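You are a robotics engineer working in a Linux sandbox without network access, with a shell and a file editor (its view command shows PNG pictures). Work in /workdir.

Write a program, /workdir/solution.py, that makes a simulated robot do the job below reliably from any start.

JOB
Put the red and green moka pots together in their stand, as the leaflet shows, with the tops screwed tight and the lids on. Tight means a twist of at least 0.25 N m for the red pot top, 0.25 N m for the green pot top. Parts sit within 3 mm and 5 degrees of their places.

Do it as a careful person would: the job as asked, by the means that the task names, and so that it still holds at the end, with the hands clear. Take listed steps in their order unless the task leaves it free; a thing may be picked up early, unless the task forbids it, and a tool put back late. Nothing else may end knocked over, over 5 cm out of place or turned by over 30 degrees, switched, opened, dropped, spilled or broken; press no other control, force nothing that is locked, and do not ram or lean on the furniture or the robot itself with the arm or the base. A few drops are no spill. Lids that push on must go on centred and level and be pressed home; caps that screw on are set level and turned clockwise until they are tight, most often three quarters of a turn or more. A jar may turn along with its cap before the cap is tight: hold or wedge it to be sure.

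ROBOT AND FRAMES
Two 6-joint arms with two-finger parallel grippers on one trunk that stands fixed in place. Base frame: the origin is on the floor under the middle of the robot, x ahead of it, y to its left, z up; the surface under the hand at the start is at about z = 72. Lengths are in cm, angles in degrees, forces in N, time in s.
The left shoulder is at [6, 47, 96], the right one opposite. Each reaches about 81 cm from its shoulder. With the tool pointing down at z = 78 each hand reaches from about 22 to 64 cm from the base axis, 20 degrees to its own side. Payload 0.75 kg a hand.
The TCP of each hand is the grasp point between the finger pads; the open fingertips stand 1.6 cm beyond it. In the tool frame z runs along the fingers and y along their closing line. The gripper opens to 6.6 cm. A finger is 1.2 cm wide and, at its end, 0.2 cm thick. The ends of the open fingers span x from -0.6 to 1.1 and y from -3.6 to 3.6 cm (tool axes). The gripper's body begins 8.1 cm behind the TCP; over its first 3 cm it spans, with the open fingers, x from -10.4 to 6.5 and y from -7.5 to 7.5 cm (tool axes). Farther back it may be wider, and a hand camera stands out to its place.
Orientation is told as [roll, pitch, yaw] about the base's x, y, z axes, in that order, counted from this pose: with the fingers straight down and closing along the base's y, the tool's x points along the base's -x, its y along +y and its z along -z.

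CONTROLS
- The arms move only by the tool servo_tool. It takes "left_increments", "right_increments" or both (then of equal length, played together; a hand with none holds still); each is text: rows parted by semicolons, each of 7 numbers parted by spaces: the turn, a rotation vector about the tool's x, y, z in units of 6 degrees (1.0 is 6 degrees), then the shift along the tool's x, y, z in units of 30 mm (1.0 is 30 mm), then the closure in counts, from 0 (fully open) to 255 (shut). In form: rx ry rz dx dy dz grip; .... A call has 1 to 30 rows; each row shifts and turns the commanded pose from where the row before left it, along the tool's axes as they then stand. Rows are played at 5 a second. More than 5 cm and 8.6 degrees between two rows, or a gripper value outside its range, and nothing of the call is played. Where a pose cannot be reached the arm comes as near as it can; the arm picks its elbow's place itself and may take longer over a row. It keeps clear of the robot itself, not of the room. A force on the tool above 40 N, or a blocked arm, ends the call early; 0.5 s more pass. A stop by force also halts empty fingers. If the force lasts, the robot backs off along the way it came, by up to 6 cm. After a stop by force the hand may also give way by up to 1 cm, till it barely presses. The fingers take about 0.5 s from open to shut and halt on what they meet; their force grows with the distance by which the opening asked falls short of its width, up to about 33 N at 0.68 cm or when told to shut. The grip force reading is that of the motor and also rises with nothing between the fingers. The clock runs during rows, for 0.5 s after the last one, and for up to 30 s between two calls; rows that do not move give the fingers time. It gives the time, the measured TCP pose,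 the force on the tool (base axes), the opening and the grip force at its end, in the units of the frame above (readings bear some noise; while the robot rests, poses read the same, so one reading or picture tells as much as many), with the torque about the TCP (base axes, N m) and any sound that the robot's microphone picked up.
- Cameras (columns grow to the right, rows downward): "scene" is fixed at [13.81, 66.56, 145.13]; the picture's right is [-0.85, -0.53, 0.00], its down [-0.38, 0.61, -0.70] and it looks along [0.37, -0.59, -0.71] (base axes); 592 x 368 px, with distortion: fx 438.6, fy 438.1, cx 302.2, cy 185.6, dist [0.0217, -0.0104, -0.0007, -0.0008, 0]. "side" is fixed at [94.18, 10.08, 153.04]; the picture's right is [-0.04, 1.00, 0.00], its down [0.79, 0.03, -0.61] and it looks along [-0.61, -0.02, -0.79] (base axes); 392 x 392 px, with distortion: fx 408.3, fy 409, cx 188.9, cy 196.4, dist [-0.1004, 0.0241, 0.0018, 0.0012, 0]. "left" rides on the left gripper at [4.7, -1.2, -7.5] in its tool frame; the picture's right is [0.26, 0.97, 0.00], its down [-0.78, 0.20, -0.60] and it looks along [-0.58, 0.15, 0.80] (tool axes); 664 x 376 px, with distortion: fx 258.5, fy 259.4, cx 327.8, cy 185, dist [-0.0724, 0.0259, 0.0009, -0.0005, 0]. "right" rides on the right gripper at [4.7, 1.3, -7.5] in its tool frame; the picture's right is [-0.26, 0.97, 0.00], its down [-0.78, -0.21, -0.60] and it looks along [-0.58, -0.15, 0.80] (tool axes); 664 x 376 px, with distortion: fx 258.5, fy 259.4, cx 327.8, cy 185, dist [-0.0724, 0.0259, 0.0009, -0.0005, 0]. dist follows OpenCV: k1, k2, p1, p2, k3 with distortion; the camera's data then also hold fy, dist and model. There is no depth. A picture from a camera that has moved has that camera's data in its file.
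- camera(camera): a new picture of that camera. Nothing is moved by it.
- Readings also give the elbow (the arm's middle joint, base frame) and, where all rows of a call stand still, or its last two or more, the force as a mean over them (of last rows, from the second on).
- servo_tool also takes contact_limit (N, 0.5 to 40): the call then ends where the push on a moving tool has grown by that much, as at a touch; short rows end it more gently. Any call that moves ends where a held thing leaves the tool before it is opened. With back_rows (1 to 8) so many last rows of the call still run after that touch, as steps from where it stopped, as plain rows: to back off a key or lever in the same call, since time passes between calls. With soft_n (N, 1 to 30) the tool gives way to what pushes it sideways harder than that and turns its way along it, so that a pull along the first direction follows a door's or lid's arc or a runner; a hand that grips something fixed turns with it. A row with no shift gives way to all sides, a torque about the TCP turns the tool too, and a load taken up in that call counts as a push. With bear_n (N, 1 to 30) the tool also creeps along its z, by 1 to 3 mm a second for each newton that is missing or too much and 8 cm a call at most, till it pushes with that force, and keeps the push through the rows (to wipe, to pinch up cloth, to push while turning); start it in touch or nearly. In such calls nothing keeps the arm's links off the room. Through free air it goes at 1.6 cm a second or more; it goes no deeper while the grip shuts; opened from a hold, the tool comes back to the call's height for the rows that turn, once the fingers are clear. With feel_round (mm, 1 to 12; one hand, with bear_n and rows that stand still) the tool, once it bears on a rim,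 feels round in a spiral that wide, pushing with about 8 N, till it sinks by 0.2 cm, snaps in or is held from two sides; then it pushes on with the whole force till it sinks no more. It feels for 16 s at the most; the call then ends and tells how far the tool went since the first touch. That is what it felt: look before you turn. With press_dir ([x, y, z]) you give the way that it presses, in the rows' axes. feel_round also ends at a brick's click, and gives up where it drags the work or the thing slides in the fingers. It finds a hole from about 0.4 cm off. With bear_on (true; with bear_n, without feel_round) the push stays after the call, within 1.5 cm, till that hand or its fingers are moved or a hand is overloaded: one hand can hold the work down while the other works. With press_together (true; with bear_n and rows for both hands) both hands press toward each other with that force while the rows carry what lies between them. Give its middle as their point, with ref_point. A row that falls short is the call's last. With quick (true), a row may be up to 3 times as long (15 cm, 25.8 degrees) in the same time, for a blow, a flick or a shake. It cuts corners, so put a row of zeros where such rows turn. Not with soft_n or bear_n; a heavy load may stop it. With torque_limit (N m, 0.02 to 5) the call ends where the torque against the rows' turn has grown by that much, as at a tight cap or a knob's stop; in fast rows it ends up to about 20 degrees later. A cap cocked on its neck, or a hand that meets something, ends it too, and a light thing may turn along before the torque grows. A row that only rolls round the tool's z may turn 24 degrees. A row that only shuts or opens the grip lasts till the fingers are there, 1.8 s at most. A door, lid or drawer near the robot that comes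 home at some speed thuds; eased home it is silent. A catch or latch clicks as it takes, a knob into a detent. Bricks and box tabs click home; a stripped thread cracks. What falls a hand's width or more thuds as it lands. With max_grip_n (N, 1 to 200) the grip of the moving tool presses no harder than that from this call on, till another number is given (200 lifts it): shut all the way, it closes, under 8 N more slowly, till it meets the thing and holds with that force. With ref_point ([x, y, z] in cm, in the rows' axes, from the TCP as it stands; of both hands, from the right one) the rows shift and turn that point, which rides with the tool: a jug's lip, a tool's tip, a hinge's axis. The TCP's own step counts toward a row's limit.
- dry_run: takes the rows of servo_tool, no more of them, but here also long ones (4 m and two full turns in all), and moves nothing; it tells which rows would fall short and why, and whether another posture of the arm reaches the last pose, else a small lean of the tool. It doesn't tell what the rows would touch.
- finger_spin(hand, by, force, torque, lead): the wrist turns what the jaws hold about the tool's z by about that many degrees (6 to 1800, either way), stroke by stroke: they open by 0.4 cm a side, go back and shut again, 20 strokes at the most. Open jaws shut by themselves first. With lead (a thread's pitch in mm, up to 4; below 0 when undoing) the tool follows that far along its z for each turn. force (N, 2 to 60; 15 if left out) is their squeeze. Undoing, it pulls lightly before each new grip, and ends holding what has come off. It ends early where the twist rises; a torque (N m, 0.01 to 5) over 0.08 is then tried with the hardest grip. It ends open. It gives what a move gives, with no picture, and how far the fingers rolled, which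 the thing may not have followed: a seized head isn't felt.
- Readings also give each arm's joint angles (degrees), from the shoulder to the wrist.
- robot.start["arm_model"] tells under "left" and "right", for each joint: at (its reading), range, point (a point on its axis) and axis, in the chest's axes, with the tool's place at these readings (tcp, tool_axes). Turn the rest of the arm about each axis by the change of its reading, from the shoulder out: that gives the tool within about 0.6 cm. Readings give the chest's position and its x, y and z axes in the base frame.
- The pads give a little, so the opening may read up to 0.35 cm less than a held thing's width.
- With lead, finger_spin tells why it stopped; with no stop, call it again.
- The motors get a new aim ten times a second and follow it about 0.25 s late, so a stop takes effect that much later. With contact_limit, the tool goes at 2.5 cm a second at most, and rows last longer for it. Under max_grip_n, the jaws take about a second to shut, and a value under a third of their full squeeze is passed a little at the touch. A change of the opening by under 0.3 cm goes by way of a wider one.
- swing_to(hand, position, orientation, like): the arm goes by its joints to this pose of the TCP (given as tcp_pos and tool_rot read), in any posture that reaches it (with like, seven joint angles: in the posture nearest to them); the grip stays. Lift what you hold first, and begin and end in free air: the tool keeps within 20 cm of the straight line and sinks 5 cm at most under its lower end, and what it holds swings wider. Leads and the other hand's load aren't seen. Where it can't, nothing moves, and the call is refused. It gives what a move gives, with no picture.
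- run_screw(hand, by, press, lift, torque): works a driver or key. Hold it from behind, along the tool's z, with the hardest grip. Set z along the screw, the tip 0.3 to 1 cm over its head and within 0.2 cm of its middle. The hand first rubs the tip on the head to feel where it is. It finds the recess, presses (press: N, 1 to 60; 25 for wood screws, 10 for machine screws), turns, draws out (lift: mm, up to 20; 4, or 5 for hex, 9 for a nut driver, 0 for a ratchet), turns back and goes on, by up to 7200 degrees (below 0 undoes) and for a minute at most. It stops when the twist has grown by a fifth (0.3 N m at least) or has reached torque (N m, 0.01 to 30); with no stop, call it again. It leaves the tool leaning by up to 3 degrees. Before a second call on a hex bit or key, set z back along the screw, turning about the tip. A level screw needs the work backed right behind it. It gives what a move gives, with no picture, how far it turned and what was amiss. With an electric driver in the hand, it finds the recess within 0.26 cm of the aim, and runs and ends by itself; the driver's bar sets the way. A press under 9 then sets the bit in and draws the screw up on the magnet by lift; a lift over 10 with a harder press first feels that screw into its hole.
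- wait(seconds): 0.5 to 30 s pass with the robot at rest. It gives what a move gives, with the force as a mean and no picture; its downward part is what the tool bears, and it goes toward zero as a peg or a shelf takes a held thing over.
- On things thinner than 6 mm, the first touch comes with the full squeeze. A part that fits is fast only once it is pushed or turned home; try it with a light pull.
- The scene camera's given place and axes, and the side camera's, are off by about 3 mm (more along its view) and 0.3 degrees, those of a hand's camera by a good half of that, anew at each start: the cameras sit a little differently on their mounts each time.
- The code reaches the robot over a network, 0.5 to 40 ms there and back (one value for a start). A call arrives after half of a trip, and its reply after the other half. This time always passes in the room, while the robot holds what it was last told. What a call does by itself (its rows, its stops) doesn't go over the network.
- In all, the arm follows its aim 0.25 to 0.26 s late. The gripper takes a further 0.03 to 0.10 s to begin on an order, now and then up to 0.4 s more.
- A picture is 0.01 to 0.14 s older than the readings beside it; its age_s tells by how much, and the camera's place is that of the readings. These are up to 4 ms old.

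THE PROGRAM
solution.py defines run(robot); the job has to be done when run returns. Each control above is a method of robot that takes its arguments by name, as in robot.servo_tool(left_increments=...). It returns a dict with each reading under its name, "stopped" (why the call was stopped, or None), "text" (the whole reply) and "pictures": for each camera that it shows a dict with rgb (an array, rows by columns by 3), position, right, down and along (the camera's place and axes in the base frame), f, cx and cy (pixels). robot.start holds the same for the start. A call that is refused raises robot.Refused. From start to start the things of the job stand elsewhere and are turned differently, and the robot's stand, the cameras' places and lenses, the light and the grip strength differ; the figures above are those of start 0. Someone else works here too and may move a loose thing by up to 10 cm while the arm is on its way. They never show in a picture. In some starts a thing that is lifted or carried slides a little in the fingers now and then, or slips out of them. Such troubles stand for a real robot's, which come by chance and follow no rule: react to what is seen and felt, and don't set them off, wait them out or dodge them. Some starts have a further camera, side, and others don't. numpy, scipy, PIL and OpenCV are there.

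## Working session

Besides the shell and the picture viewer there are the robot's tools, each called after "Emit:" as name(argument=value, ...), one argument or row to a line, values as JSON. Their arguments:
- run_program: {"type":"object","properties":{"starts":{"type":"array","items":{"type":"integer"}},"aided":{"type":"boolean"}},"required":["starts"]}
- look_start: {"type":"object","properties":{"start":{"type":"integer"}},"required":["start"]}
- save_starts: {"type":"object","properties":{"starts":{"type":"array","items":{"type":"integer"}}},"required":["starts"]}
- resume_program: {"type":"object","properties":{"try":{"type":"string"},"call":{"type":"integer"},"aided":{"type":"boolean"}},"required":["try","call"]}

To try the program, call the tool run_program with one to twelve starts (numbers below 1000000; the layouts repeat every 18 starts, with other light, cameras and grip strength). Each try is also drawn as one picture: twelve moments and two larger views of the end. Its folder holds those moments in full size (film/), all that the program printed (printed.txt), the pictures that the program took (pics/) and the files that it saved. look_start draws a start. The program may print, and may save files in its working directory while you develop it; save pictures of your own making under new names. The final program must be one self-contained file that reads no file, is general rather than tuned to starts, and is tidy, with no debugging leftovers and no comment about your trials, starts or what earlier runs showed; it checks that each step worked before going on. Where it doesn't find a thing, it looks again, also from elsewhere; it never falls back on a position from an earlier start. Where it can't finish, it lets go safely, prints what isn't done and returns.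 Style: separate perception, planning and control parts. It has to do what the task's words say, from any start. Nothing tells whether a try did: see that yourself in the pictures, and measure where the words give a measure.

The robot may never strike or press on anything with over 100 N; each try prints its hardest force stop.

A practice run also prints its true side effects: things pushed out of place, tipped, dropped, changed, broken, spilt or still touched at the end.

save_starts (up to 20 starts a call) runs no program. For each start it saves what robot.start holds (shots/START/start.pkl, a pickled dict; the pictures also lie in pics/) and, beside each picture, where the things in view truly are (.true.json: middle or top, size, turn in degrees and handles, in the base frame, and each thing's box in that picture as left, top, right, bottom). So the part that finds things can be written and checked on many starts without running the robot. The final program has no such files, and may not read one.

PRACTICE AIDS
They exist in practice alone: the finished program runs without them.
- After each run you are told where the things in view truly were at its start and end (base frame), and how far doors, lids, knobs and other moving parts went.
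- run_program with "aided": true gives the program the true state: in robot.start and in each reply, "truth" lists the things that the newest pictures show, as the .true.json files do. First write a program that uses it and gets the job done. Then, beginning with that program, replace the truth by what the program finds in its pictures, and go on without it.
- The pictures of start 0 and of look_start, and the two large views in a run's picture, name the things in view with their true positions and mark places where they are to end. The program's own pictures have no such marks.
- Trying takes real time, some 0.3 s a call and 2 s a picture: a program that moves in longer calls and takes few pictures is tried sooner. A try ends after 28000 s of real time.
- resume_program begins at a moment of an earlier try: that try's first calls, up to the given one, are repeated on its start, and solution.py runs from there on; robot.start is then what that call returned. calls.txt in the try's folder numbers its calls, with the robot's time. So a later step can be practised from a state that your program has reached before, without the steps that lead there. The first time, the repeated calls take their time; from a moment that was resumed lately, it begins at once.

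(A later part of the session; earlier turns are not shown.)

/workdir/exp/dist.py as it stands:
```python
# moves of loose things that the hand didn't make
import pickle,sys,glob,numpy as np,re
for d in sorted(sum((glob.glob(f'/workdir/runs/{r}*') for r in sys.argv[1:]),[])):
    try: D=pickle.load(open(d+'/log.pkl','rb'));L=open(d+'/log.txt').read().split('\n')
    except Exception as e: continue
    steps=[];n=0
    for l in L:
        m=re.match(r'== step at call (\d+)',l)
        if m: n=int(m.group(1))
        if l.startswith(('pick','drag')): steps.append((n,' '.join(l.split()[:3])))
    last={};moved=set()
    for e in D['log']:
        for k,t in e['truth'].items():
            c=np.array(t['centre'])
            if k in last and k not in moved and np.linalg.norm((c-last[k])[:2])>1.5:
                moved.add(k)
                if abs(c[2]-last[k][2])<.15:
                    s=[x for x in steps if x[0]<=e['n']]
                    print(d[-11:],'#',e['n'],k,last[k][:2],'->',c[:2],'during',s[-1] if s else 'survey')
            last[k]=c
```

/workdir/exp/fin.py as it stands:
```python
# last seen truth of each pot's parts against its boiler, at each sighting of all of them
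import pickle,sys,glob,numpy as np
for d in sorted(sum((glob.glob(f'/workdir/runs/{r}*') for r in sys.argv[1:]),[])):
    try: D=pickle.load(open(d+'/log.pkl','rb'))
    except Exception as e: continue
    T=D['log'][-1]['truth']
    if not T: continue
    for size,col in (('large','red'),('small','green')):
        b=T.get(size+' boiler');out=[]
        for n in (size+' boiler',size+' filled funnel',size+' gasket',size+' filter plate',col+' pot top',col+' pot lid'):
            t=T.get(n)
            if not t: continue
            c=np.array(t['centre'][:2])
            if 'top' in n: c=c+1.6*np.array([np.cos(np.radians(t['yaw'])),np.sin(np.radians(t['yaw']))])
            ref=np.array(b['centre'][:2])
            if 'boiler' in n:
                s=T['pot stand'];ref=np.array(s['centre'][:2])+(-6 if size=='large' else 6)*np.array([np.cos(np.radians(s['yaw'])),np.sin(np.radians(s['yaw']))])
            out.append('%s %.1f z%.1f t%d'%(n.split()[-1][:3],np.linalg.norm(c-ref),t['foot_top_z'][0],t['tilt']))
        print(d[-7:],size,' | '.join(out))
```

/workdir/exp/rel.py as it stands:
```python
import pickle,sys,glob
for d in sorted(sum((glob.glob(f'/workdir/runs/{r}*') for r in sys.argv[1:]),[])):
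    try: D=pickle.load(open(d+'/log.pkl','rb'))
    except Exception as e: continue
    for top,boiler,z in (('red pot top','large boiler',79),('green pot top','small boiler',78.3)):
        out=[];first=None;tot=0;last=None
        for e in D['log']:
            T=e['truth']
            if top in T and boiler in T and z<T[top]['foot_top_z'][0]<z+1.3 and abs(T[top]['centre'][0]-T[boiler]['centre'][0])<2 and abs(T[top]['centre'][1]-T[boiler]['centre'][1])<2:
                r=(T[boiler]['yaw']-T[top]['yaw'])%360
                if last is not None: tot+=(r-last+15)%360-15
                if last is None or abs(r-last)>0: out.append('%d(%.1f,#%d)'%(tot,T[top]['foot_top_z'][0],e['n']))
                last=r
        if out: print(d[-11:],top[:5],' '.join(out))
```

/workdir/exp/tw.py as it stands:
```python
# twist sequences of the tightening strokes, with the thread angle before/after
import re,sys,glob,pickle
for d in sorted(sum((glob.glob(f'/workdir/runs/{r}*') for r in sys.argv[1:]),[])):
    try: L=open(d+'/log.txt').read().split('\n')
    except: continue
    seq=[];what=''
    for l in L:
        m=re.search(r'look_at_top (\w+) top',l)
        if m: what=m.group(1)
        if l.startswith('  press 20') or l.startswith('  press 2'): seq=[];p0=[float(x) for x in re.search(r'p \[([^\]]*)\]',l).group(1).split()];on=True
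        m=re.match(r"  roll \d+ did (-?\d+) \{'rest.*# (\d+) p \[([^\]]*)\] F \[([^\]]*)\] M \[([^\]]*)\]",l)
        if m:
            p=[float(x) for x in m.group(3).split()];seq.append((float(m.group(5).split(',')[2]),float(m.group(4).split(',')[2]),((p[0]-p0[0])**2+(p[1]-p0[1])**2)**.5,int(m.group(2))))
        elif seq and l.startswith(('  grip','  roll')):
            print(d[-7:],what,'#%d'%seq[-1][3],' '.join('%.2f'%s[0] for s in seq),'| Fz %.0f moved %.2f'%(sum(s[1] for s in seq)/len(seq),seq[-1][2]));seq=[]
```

Emit:
run_program(
  starts=[75,76,78,84,85,86,87,88,89],
  aided=true,
)

```text
start 75: the program ran to its end; ended at 1335 s after 1281 calls; force stops 3, the hardest at 46 N; side effects: none; picture: runs/029_start75/film.png
truly, at the start (base frame, cm): pot stand middle [40.2, 12.5, 74.4], turned -89.0 degrees; large boiler middle [28.4, 26.0, 76.3], turned -89.0 degrees; large filled funnel middle [49.2, 8.0, 75.9], turned 37.0 degrees; large gasket middle [52.1, -8.7, 73.6], turned 132.0 degrees; large filter plate middle [50.9, 26.7, 74.5], turned -89.0 degrees; red pot lid middle [28.2, 35.3, 74.7], turned -89.0 degrees; small boiler middle [27.8, 4.9, 75.9], turned -59.0 degrees; small filled funnel middle [51.1, 17.7, 75.5], turned -89.0 degrees; small gasket middle [27.2, 13.4, 73.6], turned 28.0 degrees; small filter plate middle [51.5, -1.3, 74.5], turned -89.0 degrees; green pot lid middle [29.2, -10.7, 74.7], turned -89.0 degrees; red pot top middle [39.0, 32.2, 76.9], turned 0.0 degrees; green pot top middle [40.7, -5.9, 76.4], turned -116.0 degrees; moka parts board middle [39.7, 12.5, 73.4], turned -89.0 degrees; walnut divider middle [32.7, -27.5, 73.0], turned -90.0 degrees; moka leaflet middle [71.9, 7.4, 85.3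], turned -92.0 degrees
truly, at the end (base frame, cm): pot stand middle [40.3, 12.7, 74.4], turned -90.0 degrees; large boiler middle [40.4, 18.8, 77.8], turned 94.0 degrees; large filled funnel middle [40.4, 18.7, 78.3], turned -157.0 degrees; large gasket middle [40.4, 18.7, 81.0], turned -25.0 degrees; large filter plate middle [40.5, 18.7, 81.8], turned 53.0 degrees; red pot lid middle [40.4, 18.7, 87.9], turned -100.0 degrees; small boiler middle [40.3, 6.6, 77.4], turned 137.0 degrees; small filled funnel middle [40.3, 6.5, 77.9], turned 69.0 degrees; small gasket middle [40.3, 6.5, 80.2], turned -150.0 degrees; small filter plate middle [40.3, 6.5, 81.0], turned 95.0 degrees; green pot lid middle [40.2, 6.6, 86.1], turned -69.0 degrees; red pot top middle [40.3, 20.3, 83.3], turned -86.0 degrees; green pot top middle [40.1, 8.2, 82.0], turned -85.0 degrees; yellow bar cloth middle [30.4, 50.4, 74.1]; red napkin middle [46.1, 49.2, 73.6]; walnut divider middle [32.7, -27.5, 73.0], turned -90.0 degrees
Setback: the large boiler isn't where it was
Both pots are put together.
calls 1281 pics 101 t 1335.4 real 1300

start 76: the program ran to its end; ended at 1194 s after 1158 calls; force stops 2, the hardest at 47 N; side effects: none; picture: runs/029_start76/film.png
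truly, at the start (base frame, cm): pot stand middle [40.5, 12.0, 74.4], turned -90.0 degrees; large boiler middle [26.4, 24.0, 76.3], turned 20.0 degrees; large filled funnel middle [51.5, 7.0, 75.9], turned -90.0 degrees; large gasket middle [29.8, 8.5, 73.6], turned -139.0 degrees; large filter plate middle [51.5, 26.0, 74.5], turned -90.0 degrees; red pot lid middle [26.9, 34.2, 74.7], turned 154.0 degrees; small boiler middle [54.6, -8.4, 75.9], turned 177.0 degrees; small filled funnel middle [51.5, 17.0, 75.5], turned -90.0 degrees; small gasket middle [29.0, 16.5, 73.6], turned -90.0 degrees; small filter plate middle [51.5, -2.0, 74.5], turned -90.0 degrees; green pot lid middle [26.0, -9.7, 74.7], turned 115.0 degrees; red pot top middle [40.4, 30.0, 76.9], turned -13.0 degrees; green pot top middle [37.8, -5.5, 76.4], turned -9.0 degrees; walnut divider middle [32.7, -27.5, 73.0], turned -90.0 degrees; moka parts board middle [40.0, 12.0, 73.4], turned -90.0 degrees; walnut divider middle [50.0, -27.5, 73.0], turned -90.0 degrees
truly, at the end (base frame, cm): pot stand middle [40.5, 12.2, 74.4], turned -91.0 degrees; large boiler middle [40.8, 18.2, 77.8], turned -162.0 degrees; large filled funnel middle [40.8, 18.3, 78.3], turned 78.0 degrees; large gasket middle [40.9, 18.3, 81.0], turned 29.0 degrees; large filter plate middle [40.9, 18.2, 81.8], turned 55.0 degrees; red pot lid middle [40.9, 18.2, 87.9], turned 146.0 degrees; small boiler middle [40.4, 6.3, 77.4], turned -18.0 degrees; small filled funnel middle [40.4, 6.2, 77.9], turned 40.0 degrees; small gasket middle [40.4, 6.2, 80.2], turned 43.0 degrees; small filter plate middle [40.4, 6.2, 81.0], turned 50.0 degrees; green pot lid middle [40.4, 6.3, 86.1], turned 137.0 degrees; red pot top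 middle [40.7, 19.8, 83.3], turned -84.0 degrees; green pot top middle [40.3, 7.9, 82.0], turned -87.0 degrees; yellow bar cloth middle [30.4, 50.4, 74.1]; red napkin middle [46.1, 49.2, 73.6]; walnut divider middle [32.7, -27.5, 73.0], turned -90.0 degrees
Setback: the small boiler isn't where it was
Both pots are put together.
calls 1158 pics 92 t 1194.3 real 1161

start 78: the program ran to its end; ended at 1177 s after 1058 calls; force stops 0; side effects: none; picture: runs/029_start78/film.png
truly, at the start (base frame, cm): pot stand middle [43.2, 7.6, 74.4], turned -90.0 degrees; large boiler middle [31.7, 21.3, 76.3], turned -90.0 degrees; large filled funnel middle [45.8, -8.6, 75.9], turned 170.0 degrees; large gasket middle [28.3, 5.4, 73.6], turned 91.0 degrees; large filter plate middle [54.2, 21.6, 74.5], turned -90.0 degrees; red pot lid middle [29.9, 34.2, 74.7], turned 90.0 degrees; small boiler middle [28.0, -6.3, 75.9], turned -180.0 degrees; small filled funnel middle [57.6, 11.9, 75.5], turned -110.0 degrees; small gasket middle [53.6, 32.9, 73.6], turned 151.0 degrees; small filter plate middle [54.2, -6.4, 74.5], turned -90.0 degrees; green pot lid middle [56.2, -13.4, 74.7], turned 37.0 degrees; red pot top middle [44.3, 28.6, 76.9], turned 180.0 degrees; green pot top middle [45.9, -16.9, 76.4], turned 179.0 degrees; walnut divider middle [37.7, -32.5, 73.0], turned -90.0 degrees; walnut divider middle [55.0, -32.5, 73.0], turned -90.0 degrees; moka parts board middle [42.7, 7.6, 73.4], turned -90.0 degrees
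truly, at the end (base frame, cm): pot stand middle [38.4, 2.2, 74.4], turned -92.0 degrees; large boiler middle [38.7, 8.3, 77.8], turned -106.0 degrees; large gasket middle [38.7, 8.4, 81.0], turned 56.0 degrees; large filter plate middle [38.7, 8.4, 81.8], turned -128.0 degrees; red pot lid middle [38.7, 8.3, 87.9], turned 69.0 degrees; small boiler middle [38.2, -3.7, 77.4], turned 61.0 degrees; small filled funnel middle [38.2, -3.7, 77.9], turned 114.0 degrees; small gasket middle [38.2, -3.7, 80.2], turned 73.0 degrees; small filter plate middle [38.2, -3.7, 81.0], turned 164.0 degrees; green pot lid middle [38.2, -3.7, 86.1], turned 59.0 degrees; red pot top middle [38.6, 9.9, 83.3], turned -89.0 degrees; green pot top middle [38.2, -2.1, 82.0], turned -88.0 degrees; yellow bar cloth middle [35.4, 45.4, 74.1]; walnut divider middle [37.7, -32.5, 73.0], turned -90.0 degrees; red napkin middle [51.1, 44.2, 73.6]; walnut divider middle [55.0, -32.5, 73.0], turned -90.0 degrees
Setback: the small top isn't where it was
Both pots are put together.
calls 1058 pics 94 t 1177.0 real 1160

start 84: the program ran to its end; ended at 1215 s after 1171 calls; force stops 0; side effects: none; picture: runs/029_start84/film.png
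truly, at the start (base frame, cm): pot stand middle [43.9, 7.2, 74.4], turned -90.0 degrees; large boiler middle [32.4, 20.9, 76.3], turned -90.0 degrees; large filled funnel middle [57.2, 14.0, 75.9], turned 171.0 degrees; large gasket middle [40.8, -10.1, 73.6], turned -40.0 degrees; large filter plate middle [54.9, 21.2, 74.5], turned -90.0 degrees; red pot lid middle [36.0, 31.0, 74.7], turned 109.0 degrees; small boiler middle [29.3, -2.8, 75.9], turned 117.0 degrees; small filled funnel middle [56.6, 28.3, 75.5], turned 125.0 degrees; small gasket middle [32.4, 11.7, 73.6], turned -90.0 degrees; small filter plate middle [54.9, -6.8, 74.5], turned -90.0 degrees; green pot lid middle [31.8, -14.6, 74.7], turned 30.0 degrees; red pot top middle [46.4, 26.0, 76.9], turned 74.0 degrees; green pot top middle [51.3, -14.7, 76.4], turned 145.0 degrees; moka parts board middle [43.4, 7.2, 73.4], turned -90.0 degrees; walnut divider middle [37.7, -32.5, 73.0], turned -90.0 degrees; walnut divider middle [55.0, -32.5, 73.0], turned -90.0 degrees
truly, at the end (base frame, cm): pot stand middle [40.4, 8.0, 74.4], turned -90.0 degrees; large boiler middle [40.5, 13.8, 77.8], turned -91.0 degrees; large filled funnel middle [40.5, 13.9, 78.3], turned 154.0 degrees; large gasket middle [40.5, 13.9, 81.0], turned 63.0 degrees; large filter plate middle [40.5, 13.8, 81.8], turned -116.0 degrees; red pot lid middle [40.5, 13.9, 87.9], turned 94.0 degrees; small boiler middle [40.4, 2.1, 77.4], turned 30.0 degrees; small gasket middle [40.3, 2.0, 80.2], turned 113.0 degrees; small filter plate middle [40.3, 2.1, 81.0], turned 178.0 degrees; green pot lid middle [40.4, 2.1, 86.1], turned 33.0 degrees; red pot top middle [40.4, 15.4, 83.3], turned -87.0 degrees; green pot top middle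 [40.2, 3.7, 82.0], turned -85.0 degrees; yellow bar cloth middle [35.3, 45.5, 74.1]; walnut divider middle [37.7, -32.5, 73.0], turned -90.0 degrees; red napkin middle [51.1, 44.3, 73.6]; walnut divider middle [55.0, -32.5, 73.0], turned -90.0 degrees
Both pots are put together.
calls 1171 pics 93 t 1214.8 real 1239

start 85: the program ran to its end; ended at 1163 s after 1111 calls; force stops 1, the hardest at 43 N; side effects: none; picture: runs/029_start85/film.png
truly, at the start (base frame, cm): pot stand middle [40.8, 12.3, 74.4], turned -91.0 degrees; large boiler middle [29.4, 26.1, 76.3], turned -91.0 degrees; large filled funnel middle [54.1, 9.6, 75.9], turned -165.0 degrees; large gasket middle [29.2, 7.9, 73.6], turned -91.0 degrees; large filter plate middle [51.9, 26.2, 74.5], turned -91.0 degrees; red pot lid middle [29.5, 35.4, 74.7], turned -91.0 degrees; small boiler middle [29.1, -1.3, 75.9], turned -91.0 degrees; small filled funnel middle [49.7, -11.1, 75.5], turned 79.0 degrees; small gasket middle [29.3, 16.9, 73.6], turned -91.0 degrees; small filter plate middle [51.6, -1.8, 74.5], turned -91.0 degrees; green pot lid middle [29.0, -10.6, 74.7], turned -91.0 degrees; red pot top middle [38.7, 36.0, 76.9], turned 107.0 degrees; green pot top middle [41.0, -6.0, 76.4], turned 149.0 degrees; moka parts board middle [40.3, 12.3, 73.4], turned -91.0 degrees; walnut divider middle [32.7, -27.5, 73.0], turned -90.0 degrees; moka leaflet middle [69.9, 12.5, 85.3], turned -88.0 degrees
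truly, at the end (base frame, cm): pot stand middle [40.8, 12.8, 74.4], turned -92.0 degrees; large boiler middle [41.2, 18.8, 77.8], turned -98.0 degrees; large filled funnel middle [41.2, 18.8, 78.3], turned -179.0 degrees; large gasket middle [41.2, 18.8, 81.0], turned -88.0 degrees; large filter plate middle [41.2, 18.9, 81.8], turned -123.0 degrees; red pot lid middle [41.2, 18.8, 87.9], turned -103.0 degrees; small boiler middle [40.7, 6.9, 77.4], turned -80.0 degrees; small filled funnel middle [40.8, 6.9, 77.9], turned 74.0 degrees; small gasket middle [40.8, 6.9, 80.2], turned -115.0 degrees; small filter plate middle [40.8, 6.9, 81.0], turned -94.0 degrees; green pot lid middle [40.7, 6.8, 86.1], turned -71.0 degrees; red pot top middle [41.1, 20.4, 83.3], turned -89.0 degrees; green pot top middle [40.4, 8.4, 82.0], turned -80.0 degrees; yellow bar cloth middle [30.4, 50.4, 74.1]; red napkin middle [46.1, 49.2, 73.6]; walnut divider middle [32.7, -27.5, 73.0], turned -90.0 degrees
Setback: the large boiler isn't where it was
Setback: the small top didn't go in
Setback: the small top didn't go in
Both pots are put together.
calls 1111 pics 97 t 1163.2 real 1156

start 86: the program ran to its end; ended at 1138 s after 1080 calls; force stops 0; side effects: none; picture: runs/029_start86/film.png
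truly, at the start (base frame, cm): pot stand middle [47.6, 11.9, 74.4], turned 86.0 degrees; large boiler middle [34.0, 30.7, 76.3], turned -90.0 degrees; large filled funnel middle [57.7, 38.7, 75.9], turned -178.0 degrees; large gasket middle [34.0, 12.5, 73.6], turned -90.0 degrees; large filter plate middle [56.5, 31.0, 74.5], turned -90.0 degrees; red pot lid middle [34.8, 40.7, 74.7], turned 116.0 degrees; small boiler middle [36.1, 2.2, 75.9], turned -13.0 degrees; small filled funnel middle [43.2, 26.7, 75.5], turned 115.0 degrees; small gasket middle [31.7, 23.2, 73.6], turned -118.0 degrees; small filter plate middle [56.5, 3.0, 74.5], turned -90.0 degrees; green pot lid middle [34.0, -6.0, 74.7], turned -90.0 degrees; red pot top middle [47.5, 40.0, 76.9], turned 54.0 degrees; green pot top middle [51.9, -5.4, 76.4], turned -18.0 degrees; walnut divider middle [37.7, -22.5, 73.0], turned -90.0 degrees; moka parts board middle [45.0, 17.0, 73.4], turned -90.0 degrees; walnut divider middle [55.0, -22.5, 73.0], turned -90.0 degrees
truly, at the end (base frame, cm): pot stand middle [44.9, 12.1, 74.4], turned 83.0 degrees; large boiler middle [44.3, 6.2, 77.8], turned -132.0 degrees; large filled funnel middle [44.3, 6.3, 78.3], turned 113.0 degrees; large gasket middle [44.3, 6.3, 81.0], turned -122.0 degrees; large filter plate middle [44.3, 6.3, 81.8], turned -157.0 degrees; red pot lid middle [44.4, 6.2, 87.9], turned 82.0 degrees; small boiler middle [45.7, 18.1, 77.4], turned -96.0 degrees; small filled funnel middle [45.6, 18.1, 77.9], turned 56.0 degrees; small gasket middle [45.7, 18.2, 80.2], turned -171.0 degrees; small filter plate middle [45.7, 18.2, 81.0], turned -114.0 degrees; green pot lid middle [45.7, 18.1, 86.1], turned -65.0 degrees; red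 pot top middle [44.1, 4.7, 83.3], turned 82.0 degrees; green pot top middle [45.4, 16.6, 82.0], turned 81.0 degrees; yellow bar cloth middle [35.4, 55.4, 74.1]; red napkin middle [51.1, 54.2, 73.6]; walnut divider middle [37.7, -22.5, 73.0], turned -90.0 degrees
Setback: the fingers met something on their way to the stand
Setback: the stand isn't where it was
Both pots are put together.
calls 1080 pics 96 t 1138.2 real 1146

start 87: the program ran to its end; ended at 1280 s after 1233 calls; force stops 0; side effects: none; picture: runs/029_start87/film.png
truly, at the start (base frame, cm): pot stand middle [40.5, 17.0, 74.4], turned -90.0 degrees; large boiler middle [29.0, 30.7, 76.3], turned -90.0 degrees; large filled funnel middle [49.1, 20.6, 75.9], turned 68.0 degrees; large gasket middle [28.0, 14.0, 73.6], turned 29.0 degrees; large filter plate middle [51.5, 31.0, 74.5], turned -90.0 degrees; red pot lid middle [26.1, 42.7, 74.7], turned -2.0 degrees; small boiler middle [29.0, 3.3, 75.9], turned -90.0 degrees; small filled funnel middle [35.5, 2.7, 75.5], turned -87.0 degrees; small gasket middle [29.0, 21.5, 73.6], turned -90.0 degrees; small filter plate middle [51.5, 3.0, 74.5], turned -90.0 degrees; green pot lid middle [27.9, -5.7, 74.7], turned -104.0 degrees; red pot top middle [42.9, 36.3, 76.9], turned 86.0 degrees; green pot top middle [46.6, -5.6, 76.4], turned 24.0 degrees; walnut divider middle [32.7, -22.5, 73.0], turned -90.0 degrees; walnut divider middle [50.0, -22.5, 73.0], turned -90.0 degrees; oak linen tray middle [54.2, -22.5, 73.8], turned -90.0 degrees
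truly, at the end (base frame, cm): pot stand middle [40.4, 17.2, 74.4], turned -92.0 degrees; large boiler middle [40.6, 23.3, 77.8], turned -104.0 degrees; large filled funnel middle [40.6, 23.4, 78.3], turned 51.0 degrees; large gasket middle [40.6, 23.4, 81.0], turned 30.0 degrees; large filter plate middle [40.6, 23.4, 81.8], turned -125.0 degrees; red pot lid middle [40.6, 23.3, 87.9], turned -25.0 degrees; small boiler middle [40.2, 11.3, 77.4], turned -97.0 degrees; small filled funnel middle [40.3, 11.3, 77.9], turned -84.0 degrees; small gasket middle [40.3, 11.3, 80.2], turned -114.0 degrees; small filter plate middle [40.4, 11.3, 81.0], turned -104.0 degrees; green pot lid middle [40.2, 11.3, 86.1], turned -79.0 degrees; red pot top middle [40.6, 24.9, 83.3], turned -89.0 degrees; green pot top middle [40.2, 12.9, 81.9], turned -87.0 degrees; yellow bar cloth middle [30.4, 55.4, 74.1]; red napkin middle [46.1, 54.2, 73.6]; walnut divider middle [32.7, -22.5, 73.0], turned -90.0 degrees
Setback: the large boiler slipped in the fingers
Setback: the fingers missed the large boiler
Setback: the large boiler didn't go in
Both pots are put together.
calls 1233 pics 99 t 1280.0 real 1305

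start 88: the program ran to its end; ended at 1049 s after 1017 calls; force stops 0; side effects: none; picture: runs/029_start88/film.png
truly, at the start (base frame, cm): pot stand middle [40.2, 23.0, 74.4], turned -90.0 degrees; large boiler middle [28.6, 36.6, 76.3], turned -90.0 degrees; large filled funnel middle [53.8, 20.1, 75.9], turned 148.0 degrees; large gasket middle [29.8, 19.0, 73.6], turned -122.0 degrees; large filter plate middle [51.1, 37.0, 74.5], turned -90.0 degrees; red pot lid middle [28.4, 48.2, 74.7], turned 149.0 degrees; small boiler middle [30.2, 10.3, 75.9], turned -32.0 degrees; small filled funnel middle [54.1, 27.1, 75.5], turned -178.0 degrees; small gasket middle [28.6, 27.4, 73.6], turned -90.0 degrees; small filter plate middle [51.3, 9.0, 74.5], turned -90.0 degrees; green pot lid middle [29.8, -1.1, 74.7], turned -18.0 degrees; red pot top middle [41.5, 45.5, 76.9], turned 125.0 degrees; green pot top middle [42.7, 5.1, 76.4], turned 106.0 degrees; red napkin middle [46.1, 59.3, 73.6]; moka parts board middle [39.7, 23.0, 73.4], turned -90.0 degrees; yellow bar cloth middle [30.3, 60.5, 74.1]
truly, at the end (base frame, cm): pot stand middle [40.0, 23.1, 74.4], turned -92.0 degrees; large boiler middle [40.3, 29.1, 77.8], turned -119.0 degrees; large filled funnel middle [40.3, 29.1, 78.3], turned 122.0 degrees; large gasket middle [40.2, 29.1, 81.0], turned -143.0 degrees; large filter plate middle [40.2, 29.1, 81.8], turned -139.0 degrees; red pot lid middle [40.2, 29.1, 87.9], turned 118.0 degrees; small boiler middle [39.8, 17.3, 77.4], turned -13.0 degrees; small filled funnel middle [39.9, 17.3, 77.9], turned 161.0 degrees; small gasket middle [39.9, 17.3, 80.2], turned -100.0 degrees; green pot lid middle [39.9, 17.3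, 86.1], turned 4.0 degrees; red pot top middle [40.2, 30.7, 83.3], turned -88.0 degrees; green pot top middle [39.6, 18.8, 82.0], turned -80.0 degrees; yellow bar cloth middle [30.3, 60.5, 74.1]; red napkin middle [46.1, 59.3, 73.6]; moka parts board middle [39.6, 23.0, 73.4], turned -90.0 degrees; walnut divider middle [32.7, -17.5, 73.0], turned -90.0 degrees
Both pots are put together.
calls 1017 pics 84 t 1049.1 real 1078

start 89: the program ran to its end; ended at 1310 s after 1178 calls; force stops 0; side effects: none; picture: runs/029_start89/film.png
truly, at the start (base frame, cm): pot stand middle [44.9, 6.9, 74.4], turned -91.0 degrees; large boiler middle [33.5, 20.8, 76.3], turned -91.0 degrees; large filled funnel middle [53.4, -13.9, 75.9], turned 26.0 degrees; large gasket middle [32.3, -0.5, 73.6], turned 74.0 degrees; large filter plate middle [56.0, 20.8, 74.5], turned -91.0 degrees; red pot lid middle [33.7, 30.1, 74.7], turned -91.0 degrees; small boiler middle [30.3, -8.8, 75.9], turned -180.0 degrees; small filled funnel middle [55.6, 27.1, 75.5], turned 107.0 degrees; small gasket middle [32.9, 9.7, 73.6], turned -174.0 degrees; small filter plate middle [55.7, -7.2, 74.5], turned -91.0 degrees; green pot lid middle [30.4, -16.5, 74.7], turned -2.0 degrees; red pot top middle [44.6, 29.0, 76.9], turned 104.0 degrees; green pot top middle [43.9, -10.3, 76.4], turned 51.0 degrees; moka parts board middle [44.4, 6.9, 73.4], turned -91.0 degrees; walnut divider middle [37.7, -32.5, 73.0], turned -90.0 degrees; walnut divider middle [55.0, -32.5, 73.0], turned -90.0 degrees
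truly, at the end (base frame, cm): pot stand middle [42.1, 9.2, 74.4], turned -90.0 degrees; large boiler middle [42.3, 15.3, 77.8], turned -101.0 degrees; large filled funnel middle [42.2, 15.3, 78.3], turned 31.0 degrees; large gasket middle [42.2, 15.3, 81.0], turned 37.0 degrees; large filter plate middle [42.1, 15.3, 81.8], turned -120.0 degrees; red pot lid middle [42.3, 15.2, 87.9], turned -101.0 degrees; small boiler middle [42.1, 3.4, 77.4], turned -93.0 degrees; small filled funnel middle [42.1, 3.4, 77.9], turned 143.0 degrees; small gasket middle [42.1, 3.3, 80.2], turned -156.0 degrees; small filter plate middle [42.2, 3.3, 81.0], turned -18.0 degrees; green pot lid middle [42.1, 3.4, 86.5], turned 1.0 degrees; red pot top middle [42.2, 16.9, 83.3], turned -86.0 degrees; green pot top middle [42.3, 4.9, 81.9], turned -96.0 degrees; yellow bar cloth middle [35.4, 45.4, 74.1]; walnut divider middle [37.7, -32.5, 73.0], turned -90.0 degrees; red napkin middle [51.1, 44.2, 73.6]
Setback: the small lid isn't where it was
Stopped: the small lid can't be found
Not done: the small lid isn't in its place
calls 1178 pics 135 t 1310.4 real 1296
```

```bash
cd /workdir && python3 exp/rel.py 029 && python3 exp/fin.py 029 && python3 exp/dist.py 029
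```

```text
029_start75 red p 0(80.0,#571) 326(79.8,#614) 550(79.6,#654) 569(79.6,#707) 571(79.6,#753) 573(79.6,#796) 578(79.6,#849) 579(79.6,#1046) 578(79.6,#1146)
029_start75 green 0(79.2,#1007) 326(79.0,#1046) 543(78.8,#1092) 572(78.8,#1146) 571(78.8,#1178)
029_start76 red p 0(80.0,#532) 326(79.8,#577) 553(79.6,#620) 572(79.6,#669) 574(79.6,#716) 578(79.6,#772) 577(79.6,#811) 578(79.6,#1020) 577(79.6,#1096)
029_start76 green 0(79.2,#873) 217(79.0,#917) 544(78.8,#959) 572(78.8,#1020) 573(78.8,#1153)
029_start78 red p 0(80.0,#536) 325(79.8,#580) 549(79.6,#621) 575(79.6,#676) 574(79.6,#853) 575(79.6,#999)
029_start78 green 0(79.2,#781) 325(79.0,#820) 549(78.8,#853) 574(78.8,#908) 573(78.8,#1051)
029_start84 red p 0(80.0,#616) 325(79.8,#660) 542(79.6,#704) 571(79.6,#761) 570(79.6,#1070) 571(79.6,#1143)
029_start84 green 0(79.2,#863) 285(79.0,#909) 550(78.8,#949) 570(78.8,#995)
029_start85 red p 0(80.0,#512) 328(79.8,#554) 542(79.6,#595) 571(79.6,#652)
029_start85 green 0(79.2,#838) 326(79.0,#877) 552(78.8,#911) 571(78.8,#958) 576(78.8,#1008)
029_start86 red p 0(80.0,#561) 323(79.8,#609) 544(79.6,#653) 572(79.6,#709)
029_start86 green 0(79.2,#857) 209(79.1,#901) 535(78.8,#935) 571(78.8,#985)
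029_start87 red p 0(80.0,#676) 328(79.8,#720) 542(79.6,#760) 573(79.6,#818) 572(79.6,#857) 573(79.6,#1029) 572(79.6,#1183)
029_start87 green 0(79.2,#959) 323(79.0,#995) 544(78.8,#1029) 577(78.8,#1084) 578(78.7,#1134)
029_start88 red p 0(80.0,#500) 327(79.8,#544) 545(79.6,#585) 568(79.6,#647) 567(79.6,#751) 568(79.6,#788)
029_start88 green 0(79.2,#751) 325(79.0,#788) 545(78.8,#824) 575(78.8,#880) 578(78.7,#928)
029_start89 red p 0(80.0,#552) 329(79.8,#596) 545(79.6,#637) 571(79.6,#694) 572(79.6,#783) 571(79.6,#829) 572(79.6,#928) 571(79.6,#982)
029_start89 green 0(79.2,#783) 291(79.0,#829) 554(78.8,#872) 576(78.8,#928) 579(78.7,#982)
start75 large boi 0.1 z74.7 t0 | fun 0.1 z75.7 t0 | gas 0.1 z80.6 t0 | pla 0.1 z81.2 t0 | top 0.1 z79.6 t0 | lid 0.1 z86.4 t0
start75 small boi 0.1 z74.7 t0 | fun 0.1 z75.7 t0 | gas 0.1 z79.8 t0 | pla 0.1 z80.4 t0 | top 0.1 z78.8 t0 | lid 0.1 z84.6 t0
start76 large boi 0.2 z74.7 t0 | fun 0.1 z75.7 t0 | gas 0.1 z80.6 t0 | pla 0.1 z81.2 t0 | top 0.1 z79.6 t0 | lid 0.1 z86.4 t0
start76 small boi 0.1 z74.7 t0 | fun 0.1 z75.7 t0 | gas 0.1 z79.8 t0 | pla 0.1 z80.4 t0 | top 0.0 z78.8 t0 | lid 0.0 z84.6 t0
start78 large boi 0.1 z74.7 t0 | fun 0.1 z75.7 t0 | gas 0.1 z80.6 t0 | pla 0.1 z81.2 t0 | top 0.1 z79.6 t0 | lid 0.0 z86.4 t0
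start78 small boi 0.1 z74.7 t0 | fun 0.0 z75.7 t0 | gas 0.0 z79.8 t0 | pla 0.0 z80.4 t0 | top 0.1 z78.8 t0 | lid 0.0 z84.6 t0
start84 large boi 0.2 z74.7 t0 | fun 0.1 z75.7 t0 | gas 0.1 z80.6 t0 | pla 0.0 z81.2 t0 | top 0.0 z79.6 t0 | lid 0.1 z86.4 t0
start84 small boi 0.1 z74.7 t0 | fun 0.0 z75.7 t0 | gas 0.1 z79.8 t0 | pla 0.1 z80.4 t0 | top 0.1 z78.8 t0 | lid 0.0 z84.6 t0
start85 large boi 0.2 z74.7 t0 | fun 0.0 z75.7 t0 | gas 0.0 z80.6 t0 | pla 0.1 z81.2 t0 | top 0.1 z79.6 t0 | lid 0.0 z86.4 t0
start85 small boi 0.1 z74.7 t0 | fun 0.1 z75.7 t0 | gas 0.1 z79.8 t0 | pla 0.1 z80.4 t0 | top 0.1 z78.8 t0 | lid 0.1 z84.6 t0
start86 large boi 0.1 z74.7 t0 | fun 0.1 z75.7 t0 | gas 0.1 z80.6 t0 | pla 0.1 z81.2 t0 | top 0.1 z79.6 t0 | lid 0.1 z86.4 t0
start86 small boi 0.1 z74.7 t0 | fun 0.1 z75.7 t0 | gas 0.1 z79.8 t0 | pla 0.1 z80.4 t0 | top 0.1 z78.8 t0 | lid 0.0 z84.6 t0
start87 large boi 0.1 z74.7 t0 | fun 0.1 z75.7 t0 | gas 0.1 z80.6 t0 | pla 0.1 z81.2 t0 | top 0.0 z79.6 t0 | lid 0.0 z86.4 t0
start87 small boi 0.1 z74.7 t0 | fun 0.1 z75.7 t0 | gas 0.1 z79.8 t0 | pla 0.2 z80.4 t0 | top 0.1 z78.7 t0 | lid 0.0 z84.6 t0
start88 large boi 0.1 z74.7 t0 | fun 0.0 z75.7 t0 | gas 0.1 z80.6 t0 | pla 0.1 z81.2 t0 | top 0.0 z79.6 t0 | lid 0.1 z86.4 t0
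start88 small boi 0.2 z74.7 t0 | fun 0.1 z75.7 t0 | gas 0.1 z79.8 t0 | pla 0.2 z80.4 t0 | top 0.1 z78.7 t0 | lid 0.1 z84.6 t0
start89 large boi 0.2 z74.7 t0 | fun 0.1 z75.7 t0 | gas 0.1 z80.6 t0 | pla 0.2 z81.2 t0 | top 0.0 z79.6 t0 | lid 0.1 z86.4 t0
start89 small boi 0.2 z74.7 t0 | fun 0.0 z75.7 t0 | gas 0.1 z79.8 t0 | pla 0.1 z80.4 t0 | top 0.1 z78.7 t0 | lid 0.0 z84.4 t8
029_start75 # 9 walnut divider [ 32.7 -27.5] -> [ 50.  -27.5] during survey
029_start75 # 49 large boiler [28.4 26. ] -> [28.8 20.9] during (46, 'pick large boiler')
029_start76 # 9 walnut divider [ 32.7 -27.5] -> [ 50.  -27.5] during survey
029_start76 # 112 small boiler [54.6 -8.4] -> [ 47.9 -11.7] during (109, 'pick small boiler')
029_start78 # 9 walnut divider [ 37.7 -32.5] -> [ 55.  -32.5] during survey
029_start78 # 67 pot stand [43.2  7.6] -> [40.4  5.3] during (67, 'drag [-3. -2.5')
029_start84 # 9 walnut divider [ 37.7 -32.5] -> [ 55.  -32.5] during survey
029_start84 # 71 pot stand [43.9  7.2] -> [40.1  7.3] during (71, 'pick large boiler')
029_start85 # 28 walnut divider [ 32.7 -27.5] -> [ 50.  -27.5] during survey
029_start85 # 49 large boiler [29.4 26.1] -> [34.5 26.4] during (46, 'pick large boiler')
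029_start86 # 9 walnut divider [ 55.  -22.5] -> [ 37.7 -22.5] during survey
029_start86 # 66 pot stand [47.6 11.9] -> [44.   9.1] during (64, 'drag [-2. 1.')
029_start87 # 229 walnut divider [ 32.7 -22.5] -> [ 50.  -22.5] during (227, 'pick small boiler')
029_start88 # 26 walnut divider [ 32.7 -17.5] -> [ 50.  -17.5] during survey
029_start89 # 9 walnut divider [ 37.7 -32.5] -> [ 55.  -32.5] during survey
029_start89 # 68 pot stand [44.9  6.9] -> [41.5  8.5] during (68, 'pick large boiler')
```

```bash
cd /workdir && python3 exp/tw.py 029 | cut -c1-220; grep -n "small lid" runs/029_start89/log.txt | cut -c1-250 | head -20
```

```text
start75 large #690 0.07 0.29 0.36 0.26 0.34 -0.24 | Fz 27 moved 0.60
start75 large #736 0.23 0.23 0.57 -0.08 | Fz 25 moved 0.82
start75 large #779 0.03 0.27 0.45 -0.22 | Fz 27 moved 0.71
start75 large #827 0.61 0.53 0.49 0.42 0.57 0.50 0.51 | Fz 29 moved 0.42
start75 small #1127 0.17 0.18 0.17 0.35 0.30 0.50 0.40 0.40 | Fz 22 moved 0.39
start76 large #652 0.27 0.41 0.43 0.65 -0.10 | Fz 28 moved 0.32
start76 large #699 0.45 0.42 0.64 -0.34 | Fz 26 moved 0.77
start76 large #749 0.49 0.32 0.51 0.55 0.58 0.60 0.67 | Fz 23 moved 0.31
start76 small #1001 0.26 0.36 0.45 0.43 0.44 0.40 0.48 | Fz 25 moved 0.35
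start78 large #655 0.26 0.38 0.56 0.58 0.64 0.57 0.37 | Fz 25 moved 0.34
start78 small #889 0.07 0.14 0.18 0.35 0.41 0.39 0.32 0.35 0.40 0.52 | Fz 30 moved 0.51
start84 large #740 0.33 0.33 0.35 0.47 0.54 0.58 0.61 | Fz 23 moved 0.46
start84 small #978 0.23 0.25 0.27 0.28 0.31 0.40 0.53 0.42 | Fz 24 moved 0.32
start85 large #631 0.27 0.34 0.38 0.43 0.54 0.45 0.62 | Fz 24 moved 0.31
start85 small #943 0.08 0.18 0.21 0.28 0.33 0.36 0.44 -0.17 | Fz 26 moved 0.50
start85 small #987 0.31 0.35 0.31 0.41 0.46 0.39 0.48 | Fz 26 moved 0.40
start86 large #688 0.34 0.38 0.41 0.54 0.54 0.53 0.63 | Fz 23 moved 0.38
start86 small #967 0.27 0.35 0.39 0.38 0.42 0.34 0.33 0.35 0.44 0.51 | Fz 24 moved 0.39
start87 large #797 0.24 0.34 0.46 0.56 0.60 0.61 0.56 | Fz 26 moved 0.36
start87 small #1067 0.05 0.17 0.22 0.36 0.38 0.38 0.41 0.29 0.40 0.37 0.26 0.27 0.28 | Fz 27 moved 0.43
start87 small #1114 0.40 0.38 0.42 0.38 0.48 0.45 0.48 | Fz 25 moved 0.36
start88 large #626 0.32 0.32 0.48 0.44 0.47 0.60 0.50 | Fz 21 moved 0.35
start88 small #863 0.16 0.27 0.36 0.35 0.33 0.36 0.49 0.28 0.28 0.40 0.29 0.33 0.24 | Fz 28 moved 0.30
start88 small #908 0.35 0.47 0.42 0.45 0.49 0.50 0.43 | Fz 24 moved 0.34
start89 large #673 0.36 0.45 0.49 0.33 0.50 0.58 0.51 | Fz 25 moved 0.25
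start89 small #911 0.32 0.38 0.38 0.36 0.29 0.46 0.39 0.34 0.32 0.40 0.36 0.35 0.51 | Fz 24 moved 0.40
start89 small #964 0.38 0.35 0.35 0.51 0.46 0.31 0.36 0.45 0.42 | Fz 28 moved 0.60
317:pick small lid right lean 21 yaw 51->54 cost 1.8 spot None
318:  [80 #1030] step/pick small lid [ 30.83 -16.27  73.07] d [-0.09  0.08  0.07] tilt [0.5 0.1] sup 0.86 seen 0.96  | true [ 30.5 -16.4  73.2] off [ 0.33  0.13 -0.13] t0 y-2.0
322:  [81 #1041] measure_hold/measure_hold small lid [ 30.76 -16.27  73.12] d [-0.07 -0.    0.06] tilt [1.1 0.7] sup 0.81 seen 0.73  | true [ 30.4 -16.4  73.2] off [ 0.36  0.13 -0.08] t0 y-2.0
326:  [82 #1047] measure_hold/measure_hold small lid [37.01  6.72 85.52] d [ 0.03  0.07 -0.01] tilt [-0.   0.7] sup 0.67 seen 0.71  | true [36.7  6.5 85.4] off [0.31 0.22 0.12] t1 y0.0
334:  [83 #1073] put_in_place/let_go small lid [42.59  3.81 84.56] d [0.07 0.07 0.25] tilt [ 0.1 -3.3] sup 0.60 seen 1.00  | true [42.1  3.4 84.4] off [0.49 0.41 0.16] t8 y1.0
340:pick small lid left lean 9 yaw -50->-50 cost 0.3 spot None
341:  [85 #1078] step/pick small lid [42.88  3.7  84.31] d [ 0.29 -0.06 -0.01] tilt [-0.2 -0.6] sup 0.37 seen 0.93 NONE | true [42.1  3.4 84.4] off [ 0.78  0.3  -0.09] t8 y1.0
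342:!! SETBACK 1 the small lid isn't where it was | lost small lid
```

```bash
cd /workdir && sed -n 317,360p runs/029_start89/log.txt | cut -c1-250; cat exp/pv.py exp/fv.py; cd exp && python3 fv.py 029_start89 82 83 84 85
```

```text
pick small lid right lean 21 yaw 51->54 cost 1.8 spot None
  [80 #1030] step/pick small lid [ 30.83 -16.27  73.07] d [-0.09  0.08  0.07] tilt [0.5 0.1] sup 0.86 seen 0.96  | true [ 30.5 -16.4  73.2] off [ 0.33  0.13 -0.13] t0 y-2.0
  settle True 1 [ 0.1   0.04 -1.89] [ 0.51 -0.41 -0.11]
  sink left 0.06 7 [-0.05 -0.03] p [ 30.71 -16.48  76.67] F [2.1, 0.9, 3.9] M [-0.16, 0.16, -0.01] w 3.01 0.1
  grip (0.0, 20) p [ 30.66 -16.49  76.61] F [0.2, 0.3, 4.0] M [0.08, -0.04, -0.01] w 1.47 19.8 
  [81 #1041] measure_hold/measure_hold small lid [ 30.76 -16.27  73.12] d [-0.07 -0.    0.06] tilt [1.1 0.7] sup 0.81 seen 0.73  | true [ 30.4 -16.4  73.2] off [ 0.36  0.13 -0.08] t0 y-2.0
    grasp [1.03 0.07 3.33] [-21.7  -0.5]
  rise 4 [-0.14 -0.22  0.67] 
== step at call 1045 t 1093 real 1107
  [82 #1047] measure_hold/measure_hold small lid [37.01  6.72 85.52] d [ 0.03  0.07 -0.01] tilt [-0.   0.7] sup 0.67 seen 0.71  | true [36.7  6.5 85.4] off [0.31 0.22 0.12] t1 y0.0
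    grasp [0.97 0.08 3.37] [-21.   -0.4]
  [82 #1047] line_up/measure_base small top [42.48  3.6  78.71] d [0.12 0.1  0.17] tilt [-0.1 -0. ] sup 0.82 seen 0.96  | true [42.1  3.3 78.7] off [0.42 0.29 0.01] t0 y-95.0
  settle True 6 [ 0.02  0.04 -0.67] [ 0.34  0.02 -0.25]
  sink left 1.10 6 [-0.06 -0.15] p [42.36  3.41 88.3 ] F [6.4, 9.7, 11.8] M [-0.12, 0.21, -0.01] w 1.47 19.5
  press 8.0 2 p [42.31  3.28 88.23] F [-5.6, -4.9, 11.1] M [0.28, -0.1, 0.0] w 1.48 19.3 tilt 21.7
  grip (3.0700000000000003,) p [42.2  3.1 87.9] F [0.5, 2.2, 3.6] M [-0.11, 0.04, -0.04] w 3.07 0.0 
  rise 7 [-0.03  0.01  1.86] 
  [83 #1073] put_in_place/let_go small lid [42.59  3.81 84.56] d [0.07 0.07 0.25] tilt [ 0.1 -3.3] sup 0.60 seen 1.00  | true [42.1  3.4 84.4] off [0.49 0.41 0.16] t8 y1.0
== step at call 1073 t 1119 real 1133
== step at call 1073 t 1119 real 1133
pick large lid left lean 0 yaw -41->-41 cost 0.0 spot None
  [84 #1076] step/pick large lid [42.59 15.45 86.19] d [0.   0.02 0.07] tilt [ 0.5 -0.2] sup 0.85 seen 0.81  | true [42.3 15.2 86.4] off [ 0.29  0.25 -0.21] t0 y-101.0
== step at call 1076 t 1128 real 1138
pick small lid left lean 9 yaw -50->-50 cost 0.3 spot None
  [85 #1078] step/pick small lid [42.88  3.7  84.31] d [ 0.29 -0.06 -0.01] tilt [-0.2 -0.6] sup 0.37 seen 0.93 NONE | true [42.1  3.4 84.4] off [ 0.78  0.3  -0.09] t8 y1.0
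!! SETBACK 1 the small lid isn't where it was | lost small lid
"""show logged pictures: pv.py RUN ids"""
from fv import *
D=loadfits(sys.argv[1]);ids=list(map(int,sys.argv[2:]))
mont([D['log'][i]['pic']['rgb'][:,:,::-1].copy() for i in ids],'/workdir/v/m.png',2,1,ids)
"""show logged fits: fv.py RUN pic[:k] ..."""
from off import *
import glob
def loadfits(run):
    d=glob.glob(f'/workdir/runs/{run}*')[0];D=pickle.load(open(d+'/log.pkl','rb'));return D
def fview(D,f,mask=True):
    v=view_of(D['log'][f['pic']],D['model'],f['cal'])
    if mask: v.free=np.unpackbits(f['free'])[:v.free.size].reshape(v.free.shape).astype(np.float32)
    return v
def thing_of(f,which='prior'):
    sh=f['key'] and SHAPES[f['key']];return Thing(Outline.rings(sh.rings) if sh else STAND_OUTLINE,Pose(*f[which]),sh)
if __name__=='__main__':
    D=loadfits(sys.argv[1]);ims=[];lab=[]
    for a in sys.argv[2:]:
        p,k=(list(map(int,a.split(':')))+[0])[:2];f=[f for f in D['fits'] if f['pic']==p][k];v=fview(D,f);t=thing_of(f,'fit')
        o=Outline(t.outline.points[::2],t.outline.tangents[::2]);o=Outline(o.points[v.sees(t.pose.to_world(o.points))],None)
        ims.append(cv2.resize(draw(v,o,t.pose,3,half=85 if t.shape else 170),(510,510)));lab.append(f'{a} {t} {f["support"]:.2f}')
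    mont(ims,'/workdir/v/m.png',min(3,len(ims)),1,lab)
```

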